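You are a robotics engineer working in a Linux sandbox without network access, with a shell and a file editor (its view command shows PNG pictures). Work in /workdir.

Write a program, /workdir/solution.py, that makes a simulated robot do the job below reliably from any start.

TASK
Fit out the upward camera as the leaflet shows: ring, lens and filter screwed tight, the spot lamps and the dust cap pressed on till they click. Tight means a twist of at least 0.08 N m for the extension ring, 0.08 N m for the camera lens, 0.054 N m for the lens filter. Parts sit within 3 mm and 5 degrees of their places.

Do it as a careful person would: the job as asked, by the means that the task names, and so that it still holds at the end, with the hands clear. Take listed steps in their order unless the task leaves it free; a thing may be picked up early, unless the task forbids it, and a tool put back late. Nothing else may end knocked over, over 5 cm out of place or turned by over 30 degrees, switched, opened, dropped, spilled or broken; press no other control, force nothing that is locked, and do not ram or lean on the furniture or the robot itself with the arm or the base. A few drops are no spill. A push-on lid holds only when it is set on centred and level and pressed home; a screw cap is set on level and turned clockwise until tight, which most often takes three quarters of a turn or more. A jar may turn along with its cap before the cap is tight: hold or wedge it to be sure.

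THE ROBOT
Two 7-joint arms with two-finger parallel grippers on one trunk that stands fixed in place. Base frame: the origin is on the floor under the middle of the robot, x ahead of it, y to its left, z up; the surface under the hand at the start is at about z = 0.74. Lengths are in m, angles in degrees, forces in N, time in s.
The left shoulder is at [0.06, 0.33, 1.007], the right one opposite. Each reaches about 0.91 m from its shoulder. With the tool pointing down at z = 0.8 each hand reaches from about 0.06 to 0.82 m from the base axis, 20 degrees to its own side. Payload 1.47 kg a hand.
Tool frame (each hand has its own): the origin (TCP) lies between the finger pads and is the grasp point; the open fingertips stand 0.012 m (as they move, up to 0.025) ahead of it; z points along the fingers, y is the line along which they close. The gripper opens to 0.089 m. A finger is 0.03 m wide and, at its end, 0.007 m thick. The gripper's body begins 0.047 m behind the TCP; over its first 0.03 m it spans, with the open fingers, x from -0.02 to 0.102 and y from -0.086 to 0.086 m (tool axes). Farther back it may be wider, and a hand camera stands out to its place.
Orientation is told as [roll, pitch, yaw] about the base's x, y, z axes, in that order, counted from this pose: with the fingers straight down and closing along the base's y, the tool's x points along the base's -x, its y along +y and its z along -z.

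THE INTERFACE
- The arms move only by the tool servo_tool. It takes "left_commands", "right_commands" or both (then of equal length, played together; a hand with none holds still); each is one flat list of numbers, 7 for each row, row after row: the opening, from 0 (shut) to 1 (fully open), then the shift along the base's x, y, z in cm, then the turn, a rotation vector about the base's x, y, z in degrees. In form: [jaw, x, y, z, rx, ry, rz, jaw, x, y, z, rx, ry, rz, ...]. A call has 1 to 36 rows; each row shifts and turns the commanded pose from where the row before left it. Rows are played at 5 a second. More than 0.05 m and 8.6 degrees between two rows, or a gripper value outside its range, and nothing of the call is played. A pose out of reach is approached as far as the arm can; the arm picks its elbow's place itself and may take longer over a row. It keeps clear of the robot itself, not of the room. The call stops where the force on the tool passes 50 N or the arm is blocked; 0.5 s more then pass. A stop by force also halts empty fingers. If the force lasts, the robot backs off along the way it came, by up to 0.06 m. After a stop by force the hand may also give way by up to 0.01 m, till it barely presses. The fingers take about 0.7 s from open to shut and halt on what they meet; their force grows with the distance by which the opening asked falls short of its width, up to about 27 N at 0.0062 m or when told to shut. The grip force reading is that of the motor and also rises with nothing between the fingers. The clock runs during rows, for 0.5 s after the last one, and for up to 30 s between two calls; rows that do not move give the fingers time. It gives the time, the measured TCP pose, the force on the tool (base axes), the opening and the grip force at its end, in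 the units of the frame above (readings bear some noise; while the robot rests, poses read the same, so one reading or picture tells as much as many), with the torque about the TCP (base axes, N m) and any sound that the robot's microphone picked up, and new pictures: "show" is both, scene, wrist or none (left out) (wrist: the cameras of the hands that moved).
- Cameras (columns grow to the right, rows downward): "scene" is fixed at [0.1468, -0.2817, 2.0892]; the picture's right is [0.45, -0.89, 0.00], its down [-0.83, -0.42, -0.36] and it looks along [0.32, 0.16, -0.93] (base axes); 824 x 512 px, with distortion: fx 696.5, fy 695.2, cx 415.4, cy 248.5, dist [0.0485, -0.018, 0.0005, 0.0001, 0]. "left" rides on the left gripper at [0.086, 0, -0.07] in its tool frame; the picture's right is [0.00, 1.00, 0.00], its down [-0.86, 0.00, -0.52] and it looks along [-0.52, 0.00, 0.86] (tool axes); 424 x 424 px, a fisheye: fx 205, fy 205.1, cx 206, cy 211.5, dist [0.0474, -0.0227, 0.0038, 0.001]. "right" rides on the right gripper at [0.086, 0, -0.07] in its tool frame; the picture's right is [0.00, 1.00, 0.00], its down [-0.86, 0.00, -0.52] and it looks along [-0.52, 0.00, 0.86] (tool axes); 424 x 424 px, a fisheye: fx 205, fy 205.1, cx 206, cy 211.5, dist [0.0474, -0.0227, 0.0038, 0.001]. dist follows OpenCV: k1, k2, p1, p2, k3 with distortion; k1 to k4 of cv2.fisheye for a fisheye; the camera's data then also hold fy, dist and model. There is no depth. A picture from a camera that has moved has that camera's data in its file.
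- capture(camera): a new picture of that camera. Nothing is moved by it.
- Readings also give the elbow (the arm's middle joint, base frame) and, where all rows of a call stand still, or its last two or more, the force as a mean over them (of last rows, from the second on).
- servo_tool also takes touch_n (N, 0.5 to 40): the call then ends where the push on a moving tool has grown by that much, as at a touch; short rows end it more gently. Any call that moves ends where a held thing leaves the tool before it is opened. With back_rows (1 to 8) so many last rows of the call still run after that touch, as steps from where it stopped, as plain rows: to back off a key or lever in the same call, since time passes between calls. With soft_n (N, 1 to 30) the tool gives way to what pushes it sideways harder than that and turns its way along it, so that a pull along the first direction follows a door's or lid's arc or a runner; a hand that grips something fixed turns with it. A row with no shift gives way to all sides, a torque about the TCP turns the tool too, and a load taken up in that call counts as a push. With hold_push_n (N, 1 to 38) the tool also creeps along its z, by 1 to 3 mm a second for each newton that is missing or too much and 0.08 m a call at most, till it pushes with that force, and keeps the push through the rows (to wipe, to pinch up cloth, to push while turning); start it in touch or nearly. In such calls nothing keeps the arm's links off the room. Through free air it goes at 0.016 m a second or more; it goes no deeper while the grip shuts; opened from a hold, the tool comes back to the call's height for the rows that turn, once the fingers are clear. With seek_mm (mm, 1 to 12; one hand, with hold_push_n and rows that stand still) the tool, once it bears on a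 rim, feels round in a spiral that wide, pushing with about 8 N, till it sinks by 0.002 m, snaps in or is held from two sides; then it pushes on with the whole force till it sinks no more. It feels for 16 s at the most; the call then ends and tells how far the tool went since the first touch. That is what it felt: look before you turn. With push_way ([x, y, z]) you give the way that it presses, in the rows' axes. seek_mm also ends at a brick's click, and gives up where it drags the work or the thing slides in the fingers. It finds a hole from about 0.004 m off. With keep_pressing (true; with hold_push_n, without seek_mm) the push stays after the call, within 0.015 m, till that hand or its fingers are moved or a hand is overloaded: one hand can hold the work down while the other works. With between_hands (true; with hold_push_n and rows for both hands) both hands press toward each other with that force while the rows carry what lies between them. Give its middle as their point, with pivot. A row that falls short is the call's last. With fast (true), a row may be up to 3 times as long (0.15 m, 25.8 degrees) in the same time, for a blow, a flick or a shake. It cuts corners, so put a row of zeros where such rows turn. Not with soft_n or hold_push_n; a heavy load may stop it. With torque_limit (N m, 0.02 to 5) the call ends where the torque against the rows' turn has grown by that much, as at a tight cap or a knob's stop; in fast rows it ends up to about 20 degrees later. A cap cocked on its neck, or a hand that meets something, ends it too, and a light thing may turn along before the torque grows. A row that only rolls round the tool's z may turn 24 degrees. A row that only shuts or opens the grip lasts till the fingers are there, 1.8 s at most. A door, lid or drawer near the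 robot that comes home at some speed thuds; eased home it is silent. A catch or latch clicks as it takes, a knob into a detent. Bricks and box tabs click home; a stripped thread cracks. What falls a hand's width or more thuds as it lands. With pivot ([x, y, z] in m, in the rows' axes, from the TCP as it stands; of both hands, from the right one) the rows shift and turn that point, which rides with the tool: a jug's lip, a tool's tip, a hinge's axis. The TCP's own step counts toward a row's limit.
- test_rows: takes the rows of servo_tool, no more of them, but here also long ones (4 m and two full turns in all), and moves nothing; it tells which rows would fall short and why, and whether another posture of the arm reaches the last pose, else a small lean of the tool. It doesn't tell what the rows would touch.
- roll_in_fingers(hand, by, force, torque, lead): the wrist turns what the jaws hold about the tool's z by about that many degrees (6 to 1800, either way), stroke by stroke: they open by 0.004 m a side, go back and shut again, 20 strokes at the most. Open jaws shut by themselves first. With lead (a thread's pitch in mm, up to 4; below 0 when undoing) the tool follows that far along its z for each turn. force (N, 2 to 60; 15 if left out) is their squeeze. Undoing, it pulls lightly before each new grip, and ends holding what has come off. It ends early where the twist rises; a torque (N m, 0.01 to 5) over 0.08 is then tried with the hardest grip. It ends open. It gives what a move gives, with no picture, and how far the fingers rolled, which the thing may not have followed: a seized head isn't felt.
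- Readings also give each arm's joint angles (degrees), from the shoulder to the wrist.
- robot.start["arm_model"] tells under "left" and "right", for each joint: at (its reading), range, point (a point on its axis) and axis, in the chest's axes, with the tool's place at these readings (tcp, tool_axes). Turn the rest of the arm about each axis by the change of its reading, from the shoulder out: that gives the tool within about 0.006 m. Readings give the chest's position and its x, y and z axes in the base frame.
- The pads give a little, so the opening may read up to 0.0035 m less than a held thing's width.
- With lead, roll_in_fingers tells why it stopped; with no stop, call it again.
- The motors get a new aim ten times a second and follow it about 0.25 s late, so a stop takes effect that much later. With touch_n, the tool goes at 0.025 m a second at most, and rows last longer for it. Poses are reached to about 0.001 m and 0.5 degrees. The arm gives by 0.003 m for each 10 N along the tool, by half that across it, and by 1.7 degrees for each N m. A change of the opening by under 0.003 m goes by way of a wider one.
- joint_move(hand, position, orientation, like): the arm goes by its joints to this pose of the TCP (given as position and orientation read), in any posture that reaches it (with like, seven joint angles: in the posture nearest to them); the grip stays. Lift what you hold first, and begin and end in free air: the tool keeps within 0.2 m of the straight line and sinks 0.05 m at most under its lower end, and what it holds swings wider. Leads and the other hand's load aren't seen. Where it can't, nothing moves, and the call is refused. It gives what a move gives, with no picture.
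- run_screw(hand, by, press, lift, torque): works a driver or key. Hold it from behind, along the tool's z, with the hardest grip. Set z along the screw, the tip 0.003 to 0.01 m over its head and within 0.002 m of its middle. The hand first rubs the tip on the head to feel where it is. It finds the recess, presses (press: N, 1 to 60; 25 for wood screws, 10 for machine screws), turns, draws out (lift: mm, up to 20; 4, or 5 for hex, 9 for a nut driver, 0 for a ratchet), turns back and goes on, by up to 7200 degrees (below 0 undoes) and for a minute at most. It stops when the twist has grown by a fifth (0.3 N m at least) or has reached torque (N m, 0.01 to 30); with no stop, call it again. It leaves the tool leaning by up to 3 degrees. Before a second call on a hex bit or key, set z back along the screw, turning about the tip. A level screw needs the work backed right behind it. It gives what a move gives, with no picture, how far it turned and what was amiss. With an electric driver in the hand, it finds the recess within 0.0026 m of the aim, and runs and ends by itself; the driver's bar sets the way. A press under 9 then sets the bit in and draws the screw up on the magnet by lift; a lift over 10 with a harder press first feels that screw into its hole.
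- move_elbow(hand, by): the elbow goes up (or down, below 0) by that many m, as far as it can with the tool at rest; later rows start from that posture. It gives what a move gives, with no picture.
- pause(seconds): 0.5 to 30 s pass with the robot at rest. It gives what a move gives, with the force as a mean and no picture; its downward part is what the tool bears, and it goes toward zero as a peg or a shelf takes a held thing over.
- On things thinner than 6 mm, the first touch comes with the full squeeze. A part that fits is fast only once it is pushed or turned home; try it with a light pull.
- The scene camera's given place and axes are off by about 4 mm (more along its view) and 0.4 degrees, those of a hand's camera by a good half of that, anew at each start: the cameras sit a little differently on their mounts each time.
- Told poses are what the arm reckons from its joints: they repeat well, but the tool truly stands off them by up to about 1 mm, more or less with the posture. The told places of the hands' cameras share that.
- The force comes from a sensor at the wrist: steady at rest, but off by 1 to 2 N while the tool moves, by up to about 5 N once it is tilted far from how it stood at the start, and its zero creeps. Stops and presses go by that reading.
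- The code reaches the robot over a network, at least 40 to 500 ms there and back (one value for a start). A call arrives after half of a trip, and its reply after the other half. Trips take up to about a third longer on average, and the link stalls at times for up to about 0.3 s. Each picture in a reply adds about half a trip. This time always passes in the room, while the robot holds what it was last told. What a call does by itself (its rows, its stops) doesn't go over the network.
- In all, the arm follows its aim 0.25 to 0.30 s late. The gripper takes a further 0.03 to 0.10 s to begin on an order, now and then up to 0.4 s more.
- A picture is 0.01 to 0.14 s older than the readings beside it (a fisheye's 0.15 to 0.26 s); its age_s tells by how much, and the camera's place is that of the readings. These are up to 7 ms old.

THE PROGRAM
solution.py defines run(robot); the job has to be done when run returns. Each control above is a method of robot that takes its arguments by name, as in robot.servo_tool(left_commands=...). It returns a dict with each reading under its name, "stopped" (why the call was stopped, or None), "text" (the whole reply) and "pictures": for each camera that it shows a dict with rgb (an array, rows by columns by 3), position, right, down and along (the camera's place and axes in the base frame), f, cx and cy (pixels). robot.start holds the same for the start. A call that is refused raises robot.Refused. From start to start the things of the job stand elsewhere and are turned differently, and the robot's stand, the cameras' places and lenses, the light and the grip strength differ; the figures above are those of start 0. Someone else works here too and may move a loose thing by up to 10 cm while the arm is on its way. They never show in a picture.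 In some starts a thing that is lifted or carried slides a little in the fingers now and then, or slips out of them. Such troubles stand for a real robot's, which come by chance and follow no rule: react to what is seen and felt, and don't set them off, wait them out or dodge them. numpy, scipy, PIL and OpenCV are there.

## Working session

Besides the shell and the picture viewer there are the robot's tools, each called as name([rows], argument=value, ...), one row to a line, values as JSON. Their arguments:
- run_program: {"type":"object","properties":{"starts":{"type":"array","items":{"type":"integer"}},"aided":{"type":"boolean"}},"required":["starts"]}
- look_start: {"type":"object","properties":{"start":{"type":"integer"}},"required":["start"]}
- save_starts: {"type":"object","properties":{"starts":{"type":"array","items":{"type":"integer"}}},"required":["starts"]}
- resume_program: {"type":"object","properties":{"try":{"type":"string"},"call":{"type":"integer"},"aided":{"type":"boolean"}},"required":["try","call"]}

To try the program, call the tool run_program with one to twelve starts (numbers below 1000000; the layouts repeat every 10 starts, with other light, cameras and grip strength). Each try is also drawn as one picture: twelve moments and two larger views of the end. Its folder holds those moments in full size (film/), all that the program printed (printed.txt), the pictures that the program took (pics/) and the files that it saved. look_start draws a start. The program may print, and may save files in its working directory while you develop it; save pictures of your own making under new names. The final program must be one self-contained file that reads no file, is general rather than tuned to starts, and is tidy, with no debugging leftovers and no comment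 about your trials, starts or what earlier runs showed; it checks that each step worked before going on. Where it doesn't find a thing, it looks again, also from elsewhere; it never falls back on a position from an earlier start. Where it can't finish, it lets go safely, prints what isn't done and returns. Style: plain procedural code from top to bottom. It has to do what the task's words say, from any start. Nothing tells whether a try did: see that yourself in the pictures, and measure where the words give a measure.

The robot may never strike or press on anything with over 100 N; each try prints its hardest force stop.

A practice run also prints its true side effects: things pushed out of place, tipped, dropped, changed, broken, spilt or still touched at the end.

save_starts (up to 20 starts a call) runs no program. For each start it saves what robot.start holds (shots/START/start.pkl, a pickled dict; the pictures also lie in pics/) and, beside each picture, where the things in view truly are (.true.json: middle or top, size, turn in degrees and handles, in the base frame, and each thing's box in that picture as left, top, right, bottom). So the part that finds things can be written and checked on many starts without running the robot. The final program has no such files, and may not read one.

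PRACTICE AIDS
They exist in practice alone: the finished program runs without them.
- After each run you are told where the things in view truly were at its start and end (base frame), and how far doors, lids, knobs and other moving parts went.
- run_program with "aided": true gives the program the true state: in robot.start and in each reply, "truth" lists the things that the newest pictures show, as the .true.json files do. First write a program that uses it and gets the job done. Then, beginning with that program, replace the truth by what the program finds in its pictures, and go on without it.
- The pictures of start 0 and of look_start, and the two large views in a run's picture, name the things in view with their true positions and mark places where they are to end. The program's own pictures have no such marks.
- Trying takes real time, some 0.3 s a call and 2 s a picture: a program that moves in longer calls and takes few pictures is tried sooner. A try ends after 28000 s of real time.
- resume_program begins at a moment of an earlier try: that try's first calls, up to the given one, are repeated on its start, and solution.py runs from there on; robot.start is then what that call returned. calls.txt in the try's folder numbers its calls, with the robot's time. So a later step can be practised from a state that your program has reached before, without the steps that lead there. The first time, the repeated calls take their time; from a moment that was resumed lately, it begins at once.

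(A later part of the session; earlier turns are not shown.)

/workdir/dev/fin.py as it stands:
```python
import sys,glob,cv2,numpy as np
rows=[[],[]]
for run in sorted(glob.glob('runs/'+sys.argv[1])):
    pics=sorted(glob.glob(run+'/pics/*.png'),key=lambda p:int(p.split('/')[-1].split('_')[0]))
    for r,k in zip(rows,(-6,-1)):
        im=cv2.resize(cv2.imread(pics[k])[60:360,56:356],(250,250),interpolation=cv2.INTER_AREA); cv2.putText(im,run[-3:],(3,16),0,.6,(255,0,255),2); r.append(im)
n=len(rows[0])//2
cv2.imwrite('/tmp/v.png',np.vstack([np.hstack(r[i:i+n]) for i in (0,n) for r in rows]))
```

run_program(starts=[140,141,142,143,144,145,146,147,148,149])

```text
start 140: the program ran to its end; ended at 1158 s after 520 calls; force stops 0; side effects: none; picture: runs/039_start140/film.png
truly, at the start (base frame, m): lamp frame middle [0.462, -0.18, 0.746], turned -20.0 degrees; extension ring middle [0.742, -0.029, 0.749], turned -44.0 degrees; camera lens middle [0.689, 0.286, 0.764], turned 95.0 degrees; lens filter middle [0.6, -0.071, 0.747], turned -26.0 degrees; spot lamp middle [0.707, 0.101, 0.763], turned -127.0 degrees; spot lamp middle [0.609, -0.128, 0.763], turned -30.0 degrees; spot lamp middle [0.608, -0.267, 0.763], turned 162.0 degrees; spot lamp middle [0.885, -0.24, 0.763], turned -51.0 degrees; dust cap middle [0.436, 0.166, 0.746], turned 111.0 degrees
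truly, at the end (base frame, m): lamp frame middle [0.59, 0.04, 0.808], turned 0.0 degrees; extension ring middle [0.59, 0.04, 0.807], turned 1.0 degrees; camera lens middle [0.59, 0.04, 0.836], turned 111.0 degrees; spot lamp middle [0.642, 0.04, 0.829], turned -127.0 degrees; spot lamp middle [0.59, 0.092, 0.829], turned 30.0 degrees; spot lamp middle [0.538, 0.04, 0.829], turned 162.0 degrees; spot lamp middle [0.59, -0.012, 0.829], turned 9.0 degrees; dust cap middle [0.59, 0.04, 0.873], turned 111.0 degrees

start 141: the program ran to its end; ended at 1002 s after 568 calls; force stops 0; side effects: none; picture: runs/039_start141/film.png
truly, at the start (base frame, m): lamp frame middle [0.705, 0.318, 0.746], turned 9.0 degrees; extension ring middle [0.711, -0.209, 0.749], turned 107.0 degrees; camera lens middle [0.635, -0.242, 0.764], turned 127.0 degrees; lens filter middle [0.566, 0.009, 0.747], turned 143.0 degrees; spot lamp middle [0.693, -0.105, 0.763], turned -86.0 degrees; spot lamp middle [0.713, 0.13, 0.763], turned -51.0 degrees; spot lamp middle [0.68, 0.191, 0.763], turned 77.0 degrees; spot lamp middle [0.561, 0.112, 0.763], turned 54.0 degrees; dust cap middle [0.726, -0.39, 0.746], turned -1.0 degrees; leaflet middle [0.416, -0.018, 0.873], turned 88.0 degrees; black antistatic tote middle [0.39, -0.42, 0.767], turned 87.0 degrees; black antistatic tote middle [0.39, 0.86, 0.767], turned 90.0 degrees; price list book middle [0.39, 0.43, 0.748], turned 94.0 degrees; stop block middle [0.58, 0.876, 0.75], turned -89.0 degrees; stop block middle [0.64, 0.876, 0.75], turned 91.0 degrees
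truly, at the end (base frame, m): lamp frame middle [0.71, 0.01, 0.808], turned 0.0 degrees; extension ring middle [0.71, 0.01, 0.807], turned 167.0 degrees; camera lens middle [0.71, 0.01, 0.836], turned -173.0 degrees; lens filter middle [0.71, 0.01, 0.865], turned 138.0 degrees; spot lamp middle [0.762, 0.01, 0.829], turned -101.0 degrees; spot lamp middle [0.71, 0.062, 0.829], turned -115.0 degrees; spot lamp middle [0.658, 0.01, 0.829], turned 82.0 degrees; spot lamp middle [0.71, -0.042, 0.829], turned 99.0 degrees; dust cap middle [0.71, 0.01, 0.873], turned 24.0 degrees; black antistatic tote middle [0.39, -0.42, 0.767], turned 87.0 degrees; price list book middle [0.39, 0.43, 0.748], turned 94.0 degrees
The frame needs another attempt: the left hand was stopped: stopped in row 11 (left hand): the held thing left the tool; the commanded pose is now the measured one

start 142: the program ran to its end; ended at 1238 s after 607 calls; force stops 0; side effects: none; picture: runs/039_start142/film.png
truly, at the start (base frame, m): lamp frame middle [0.616, -0.308, 0.746], turned -178.0 degrees; extension ring middle [0.679, 0.122, 0.749], turned 92.0 degrees; camera lens middle [0.673, 0.264, 0.764], turned 58.0 degrees; lens filter middle [0.62, 0.132, 0.747], turned -74.0 degrees; spot lamp middle [0.749, 0.067, 0.763], turned 153.0 degrees; spot lamp middle [0.714, -0.271, 0.763], turned -116.0 degrees; spot lamp middle [0.669, -0.118, 0.763], turned -92.0 degrees; spot lamp middle [0.807, -0.031, 0.763], turned -147.0 degrees; dust cap middle [0.753, 0.138, 0.746], turned -49.0 degrees
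truly, at the end (base frame, m): lamp frame middle [0.64, -0.01, 0.808], turned 180.0 degrees; extension ring middle [0.64, -0.01, 0.807], turned 94.0 degrees; camera lens middle [0.64, -0.01, 0.836], turned 70.0 degrees; spot lamp middle [0.692, -0.01, 0.829], turned 154.0 degrees; spot lamp middle [0.588, -0.01, 0.829], turned -101.0 degrees; spot lamp middle [0.64, -0.062, 0.829], turned -78.0 degrees; spot lamp middle [0.64, 0.042, 0.829], turned 153.0 degrees; dust cap middle [0.64, -0.01, 0.873], turned -64.0 degrees
The ring needs another attempt: the left arm was stopped: stopped (left hand): the held thing left the tool; the commanded pose is now the measured one

start 143: the program ran to its end; ended at 1225 s after 615 calls; force stops 0; side effects: none; picture: runs/039_start143/film.png
truly, at the start (base frame, m): lamp frame middle [0.48, -0.533, 0.746], turned -7.0 degrees; extension ring middle [0.449, -0.404, 0.749], turned -88.0 degrees; camera lens middle [0.55, -0.088, 0.764], turned -67.0 degrees; lens filter middle [0.694, -0.358, 0.747], turned 56.0 degrees; spot lamp middle [0.583, -0.678, 0.763], turned 119.0 degrees; spot lamp middle [0.696, -0.665, 0.751], turned -86.0 degrees; spot lamp middle [0.65, -0.519, 0.751], turned -75.0 degrees; spot lamp middle [0.665, -0.728, 0.763], turned -107.0 degrees; dust cap middle [0.687, -0.048, 0.746], turned 109.0 degrees
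truly, at the end (base frame, m): lamp frame middle [0.59, -0.36, 0.808], turned -90.0 degrees; extension ring middle [0.59, -0.36, 0.807], turned -28.0 degrees; camera lens middle [0.59, -0.36, 0.836], turned -52.0 degrees; lens filter middle [0.59, -0.36, 0.865], turned 102.0 degrees; spot lamp middle [0.642, -0.36, 0.829], turned 150.0 degrees; spot lamp middle [0.59, -0.412, 0.829], turned 166.0 degrees; spot lamp middle [0.59, -0.308, 0.829], turned 41.0 degrees; spot lamp middle [0.538, -0.36, 0.829], turned -77.0 degrees; dust cap middle [0.59, -0.36, 0.873], turned 79.0 degrees
The frame needs another attempt: the right arm was stopped: stopped (right hand): the held thing left the tool; the commanded pose is now the measured one
The lamp needs another attempt: the lamp is not where it was seen

start 144: the program ran to its end; ended at 974 s after 512 calls; force stops 0; side effects: none; picture: runs/039_start144/film.png
truly, at the start (base frame, m): lamp frame middle [0.539, -0.153, 0.746], turned -102.0 degrees; extension ring middle [0.637, 0.336, 0.749], turned 177.0 degrees; camera lens middle [0.62, 0.267, 0.764], turned -138.0 degrees; lens filter middle [0.757, 0.268, 0.747], turned 36.0 degrees; spot lamp middle [0.753, 0.084, 0.763], turned 41.0 degrees; spot lamp middle [0.715, 0.187, 0.763], turned 76.0 degrees; spot lamp middle [0.724, -0.2, 0.763], turned -95.0 degrees; spot lamp middle [0.713, -0.02, 0.763], turned 35.0 degrees; dust cap middle [0.543, 0.19, 0.746], turned -126.0 degrees
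truly, at the end (base frame, m): lamp frame middle [0.64, 0.09, 0.808], turned -90.0 degrees; extension ring middle [0.64, 0.09, 0.807], turned -154.0 degrees; camera lens middle [0.64, 0.09, 0.836], turned -108.0 degrees; spot lamp middle [0.64, 0.142, 0.829], turned -34.0 degrees; spot lamp middle [0.692, 0.09, 0.829], turned 46.0 degrees; spot lamp middle [0.588, 0.09, 0.829], turned -95.0 degrees; spot lamp middle [0.64, 0.038, 0.829], turned -10.0 degrees; dust cap middle [0.64, 0.09, 0.873], turned -51.0 degrees

start 145: the program ran to its end; ended at 1205 s after 590 calls; force stops 0; side effects: none; picture: runs/039_start145/film.png
truly, at the start (base frame, m): lamp frame middle [0.511, -0.122, 0.746], turned 175.0 degrees; extension ring middle [0.719, 0.168, 0.749], turned 71.0 degrees; camera lens middle [0.642, 0.181, 0.764], turned 113.0 degrees; lens filter middle [0.519, 0.162, 0.747], turned 153.0 degrees; spot lamp middle [0.541, 0.027, 0.771], turned 154.0 degrees; spot lamp middle [0.753, -0.018, 0.763], turned 105.0 degrees; spot lamp middle [0.635, -0.212, 0.751], turned -84.0 degrees; spot lamp middle [0.656, -0.282, 0.763], turned 53.0 degrees; dust cap middle [0.388, 0.166, 0.746], turned 168.0 degrees; lamp holder middle [0.682, -0.144, 0.748], turned -84.0 degrees
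truly, at the end (base frame, m): lamp frame middle [0.59, 0.04, 0.808], turned 180.0 degrees; extension ring middle [0.59, 0.04, 0.807], turned 101.0 degrees; camera lens middle [0.59, 0.04, 0.836], turned 143.0 degrees; spot lamp middle [0.642, 0.04, 0.829], turned -164.0 degrees; spot lamp middle [0.59, 0.092, 0.829], turned 165.0 degrees; spot lamp middle [0.59, -0.012, 0.829], turned -69.0 degrees; spot lamp middle [0.538, 0.04, 0.829], turned 68.0 degrees; dust cap middle [0.59, 0.04, 0.873], turned 168.0 degrees
The filter needs another attempt: the filter is not where it was seen

start 146: the program ran to its end; ended at 1102 s after 546 calls; force stops 0; side effects: none; picture: runs/039_start146/film.png
truly, at the start (base frame, m): lamp frame middle [0.486, -0.167, 0.746], turned 63.0 degrees; extension ring middle [0.598, 0.342, 0.749], turned -15.0 degrees; camera lens middle [0.67, 0.308, 0.764], turned 7.0 degrees; lens filter middle [0.712, 0.218, 0.747], turned -122.0 degrees; spot lamp middle [0.757, -0.159, 0.751], turned -106.0 degrees; spot lamp middle [0.724, -0.047, 0.763], turned 62.0 degrees; spot lamp middle [0.629, -0.326, 0.763], turned -143.0 degrees; spot lamp middle [0.7, 0.088, 0.763], turned -127.0 degrees; dust cap middle [0.565, 0.164, 0.746], turned 159.0 degrees
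truly, at the end (base frame, m): lamp frame middle [0.59, 0.04, 0.808], turned 90.0 degrees; extension ring middle [0.59, 0.04, 0.807], turned 0.0 degrees; camera lens middle [0.59, 0.04, 0.836], turned 22.0 degrees; lens filter middle [0.59, 0.04, 0.865], turned -92.0 degrees; spot lamp middle [0.59, -0.012, 0.829], turned -14.0 degrees; spot lamp middle [0.59, 0.092, 0.829], turned 106.0 degrees; spot lamp middle [0.538, 0.04, 0.829], turned -128.0 degrees; spot lamp middle [0.642, 0.04, 0.829], turned -128.0 degrees; dust cap middle [0.59, 0.04, 0.873], turned 129.0 degrees

start 147: the program ran to its end; ended at 1165 s after 575 calls; force stops 0; side effects: none; picture: runs/039_start147/film.png
truly, at the start (base frame, m): lamp frame middle [0.504, -0.218, 0.746], turned 2.0 degrees; extension ring middle [0.657, 0.181, 0.749], turned -65.0 degrees; camera lens middle [0.6, 0.256, 0.764], turned -18.0 degrees; lens filter middle [0.728, 0.028, 0.747], turned -118.0 degrees; spot lamp middle [0.492, 0.12, 0.763], turned -47.0 degrees; spot lamp middle [0.676, -0.319, 0.763], turned 178.0 degrees; spot lamp middle [0.661, -0.089, 0.763], turned -124.0 degrees; spot lamp middle [0.649, -0.189, 0.763], turned -100.0 degrees; dust cap middle [0.441, 0.056, 0.746], turned 98.0 degrees; lamp holder middle [0.73, -0.2, 0.748], turned -90.0 degrees
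truly, at the end (base frame, m): lamp frame middle [0.59, 0.04, 0.808], turned 90.0 degrees; extension ring middle [0.59, 0.04, 0.807], turned -36.0 degrees; camera lens middle [0.59, 0.04, 0.836], turned 12.0 degrees; spot lamp middle [0.642, 0.04, 0.829], turned -47.0 degrees; spot lamp middle [0.59, 0.092, 0.829], turned -107.0 degrees; spot lamp middle [0.59, -0.012, 0.829], turned -65.0 degrees; spot lamp middle [0.538, 0.04, 0.829], turned -100.0 degrees; dust cap middle [0.59, 0.04, 0.873], turned 96.0 degrees
The cap needs another attempt: the cap is not where it was seen

start 148: the program ran to its end; ended at 938 s after 521 calls; force stops 0; side effects: none; picture: runs/039_start148/film.png
truly, at the start (base frame, m): lamp frame middle [0.538, -0.253, 0.746], turned -74.0 degrees; extension ring middle [0.68, 0.13, 0.749], turned 88.0 degrees; camera lens middle [0.641, 0.201, 0.764], turned 170.0 degrees; lens filter middle [0.721, 0.061, 0.747], turned 176.0 degrees; spot lamp middle [0.732, 0.177, 0.763], turned 144.0 degrees; spot lamp middle [0.581, -0.088, 0.763], turned -14.0 degrees; spot lamp middle [0.662, -0.129, 0.763], turned 157.0 degrees; spot lamp middle [0.516, -0.092, 0.763], turned -114.0 degrees; dust cap middle [0.529, 0.227, 0.746], turned 43.0 degrees; lamp holder middle [0.73, -0.2, 0.748], turned -90.0 degrees
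truly, at the end (base frame, m): lamp frame middle [0.59, 0.04, 0.808], turned -90.0 degrees; extension ring middle [0.59, 0.04, 0.807], turned 89.0 degrees; camera lens middle [0.59, 0.04, 0.836], turned -160.0 degrees; spot lamp middle [0.59, -0.012, 0.829], turned 114.0 degrees; spot lamp middle [0.538, 0.04, 0.829], turned 15.0 degrees; spot lamp middle [0.59, 0.092, 0.829], turned -143.0 degrees; spot lamp middle [0.642, 0.04, 0.829], turned -84.0 degrees; dust cap middle [0.59, 0.04, 0.873], turned 28.0 degrees

start 149: the program ran to its end; ended at 1107 s after 548 calls; force stops 0; side effects: none; picture: runs/039_start149/film.png
truly, at the start (base frame, m): lamp frame middle [0.403, -0.221, 0.746], turned 95.0 degrees; extension ring middle [0.648, 0.277, 0.749], turned -149.0 degrees; camera lens middle [0.668, 0.058, 0.764], turned 133.0 degrees; lens filter middle [0.742, 0.125, 0.747], turned -178.0 degrees; spot lamp middle [0.686, -0.161, 0.763], turned 87.0 degrees; spot lamp middle [0.761, -0.437, 0.763], turned -24.0 degrees; spot lamp middle [0.638, -0.271, 0.763], turned -54.0 degrees; spot lamp middle [0.664, -0.053, 0.763], turned 36.0 degrees; dust cap middle [0.547, 0.171, 0.746], turned 54.0 degrees
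truly, at the end (base frame, m): lamp frame middle [0.59, -0.06, 0.808], turned 90.0 degrees; extension ring middle [0.59, -0.06, 0.807], turned -134.0 degrees; camera lens middle [0.59, -0.06, 0.836], turned 178.0 degrees; spot lamp middle [0.538, -0.06, 0.829], turned 87.0 degrees; spot lamp middle [0.59, -0.112, 0.829], turned 66.0 degrees; spot lamp middle [0.59, -0.008, 0.829], turned 21.0 degrees; spot lamp middle [0.642, -0.06, 0.829], turned 51.0 degrees; dust cap middle [0.59, -0.06, 0.873], turned 39.0 degrees
```

```bash
cd /workdir && cmp solution.py final_v4.py && echo same_v4; ls runs | grep '^039'; cmp solution.py runs/039_start140/solution.py && echo same_run; python -m py_compile solution.py && echo compiles; python dev/fin.py '039*'; ls -la /tmp/v.png; grep -nE "open\(|imwrite|pickle|truth|\.save\(" solution.py
```

```text
same_v4
039_start140
039_start141
039_start142
039_start143
039_start144
039_start145
039_start146
039_start147
039_start148
039_start149
same_run
compiles
-rw-r--r-- 1 agent agent 1797242 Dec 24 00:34 /tmp/v.png
```

View /tmp/v.png

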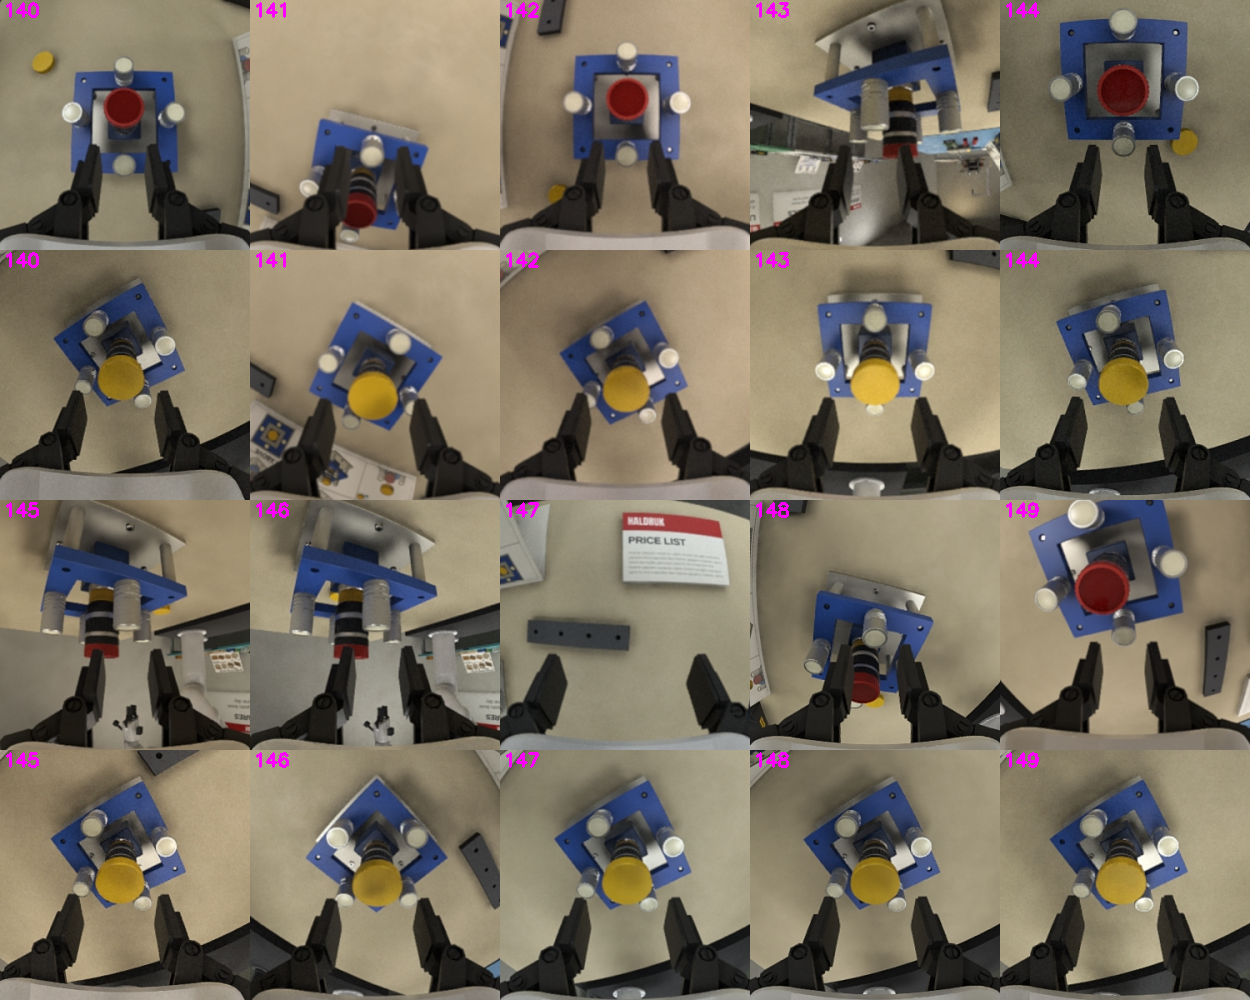

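```bash
cd /workdir && cat dev/fin.py; for d in runs/039_*; do echo "== $d"; cut -c1-200 $d/printed.txt | tail -25; done; ls runs/039_start140
```

```text
import sys,glob,cv2,numpy as np
rows=[[],[]]
for run in sorted(glob.glob('runs/'+sys.argv[1])):
    pics=sorted(glob.glob(run+'/pics/*.png'),key=lambda p:int(p.split('/')[-1].split('_')[0]))
    for r,k in zip(rows,(-6,-1)):
        im=cv2.resize(cv2.imread(pics[k])[60:360,56:356],(250,250),interpolation=cv2.INTER_AREA); cv2.putText(im,run[-3:],(3,16),0,.6,(255,0,255),2); r.append(im)
n=len(rows[0])//2
cv2.imwrite('/tmp/v.png',np.vstack([np.hstack(r[i:i+n]) for i in (0,n) for r in rows]))
== runs/039_start140
== runs/039_start141
The frame needs another attempt: the left hand was stopped: stopped in row 11 (left hand): the held thing left the tool; the commanded pose is now the measured one
== runs/039_start142
The ring needs another attempt: the left arm was stopped: stopped (left hand): the held thing left the tool; the commanded pose is now the measured one
== runs/039_start143
The frame needs another attempt: the right arm was stopped: stopped (right hand): the held thing left the tool; the commanded pose is now the measured one
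The lamp needs another attempt: the lamp is not where it was seen
== runs/039_start144
== runs/039_start145
The filter needs another attempt: the filter is not where it was seen
== runs/039_start146
== runs/039_start147
The cap needs another attempt: the cap is not where it was seen
== runs/039_start148
== runs/039_start149
calls.txt
film
film.png
pics
printed.txt
solution.py
```

```bash
cd /workdir && python - <<'E'
import glob,cv2,numpy as np
pics=sorted(glob.glob('runs/039_start147/pics/*.png'),key=lambda p:int(p.split('/')[-1].split('_')[0]))[-16:]
ims=[]
for p in pics:
    im=cv2.resize(cv2.imread(p),(300,300),interpolation=cv2.INTER_AREA); cv2.putText(im,p.split('/')[-1],(3,16),0,.5,(255,0,255),2); ims.append(im)
cv2.imwrite('/tmp/v147.png',np.vstack([np.hstack(ims[i:i+4]) for i in range(0,16,4)]))
E
grep -nE "TIGHT|0\.2\b" solution.py | head -20
```

```text
395:            "white": (blue > 0.04) & (blue < 0.4) & (light - backdrop > 0.2) & (light > -0.2),
397:            "black": (light < -0.9) & (green > -0.2) & (blue > -0.2),
399:            "yellow": (blue < -0.6) & (light > -0.2) & (green > -0.4), "red": green < -0.6,
547:            if part["score"] > most and np.mean([colour_share(part, view) for view in views]) > 0.2:
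770:    return stops if ease >= 0.2 else None
784:    pose = shift(0.2, 0.6 * SIDE[hand], TABLE + 0.36) @ aim(60 * SIDE[hand], 0)
864:    calibrate(robot, far, [0.001, 0.001, 0.001, 0.1, 0.1, 0.2])
926:TIGHT = 0.2
1103:    trials += [(slide, angle, [0.002, 0.0002, 0.003, 0.1, 4, 0.2], 12 + 1000 * slide + abs(angle) / 2)
1201:                if twist_on(job) - slack > TIGHT:
```

View /tmp/v147.png

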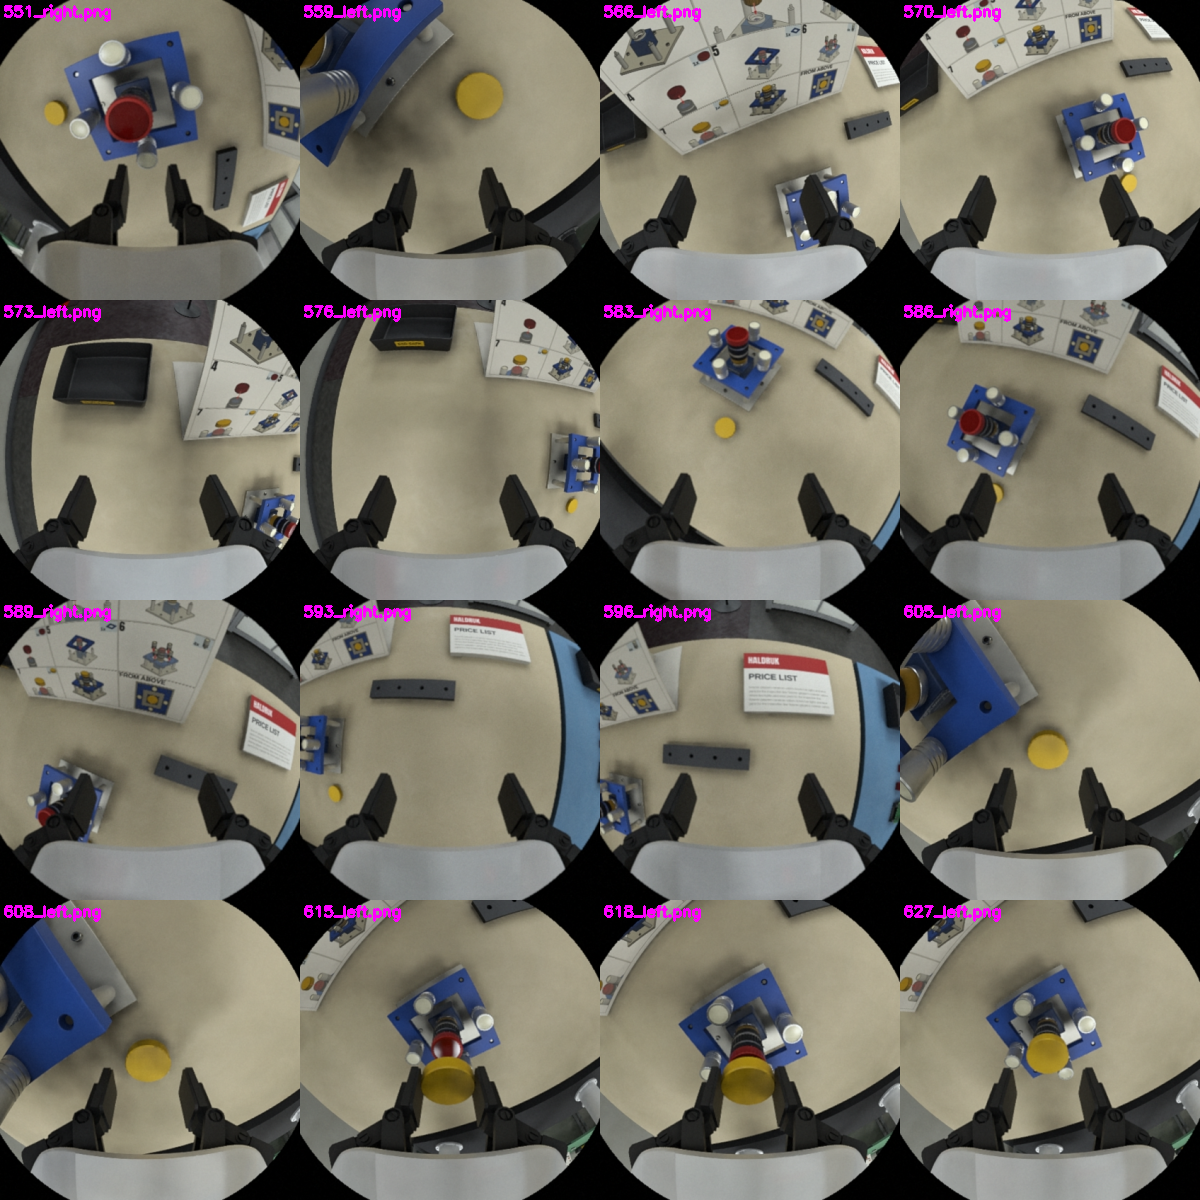

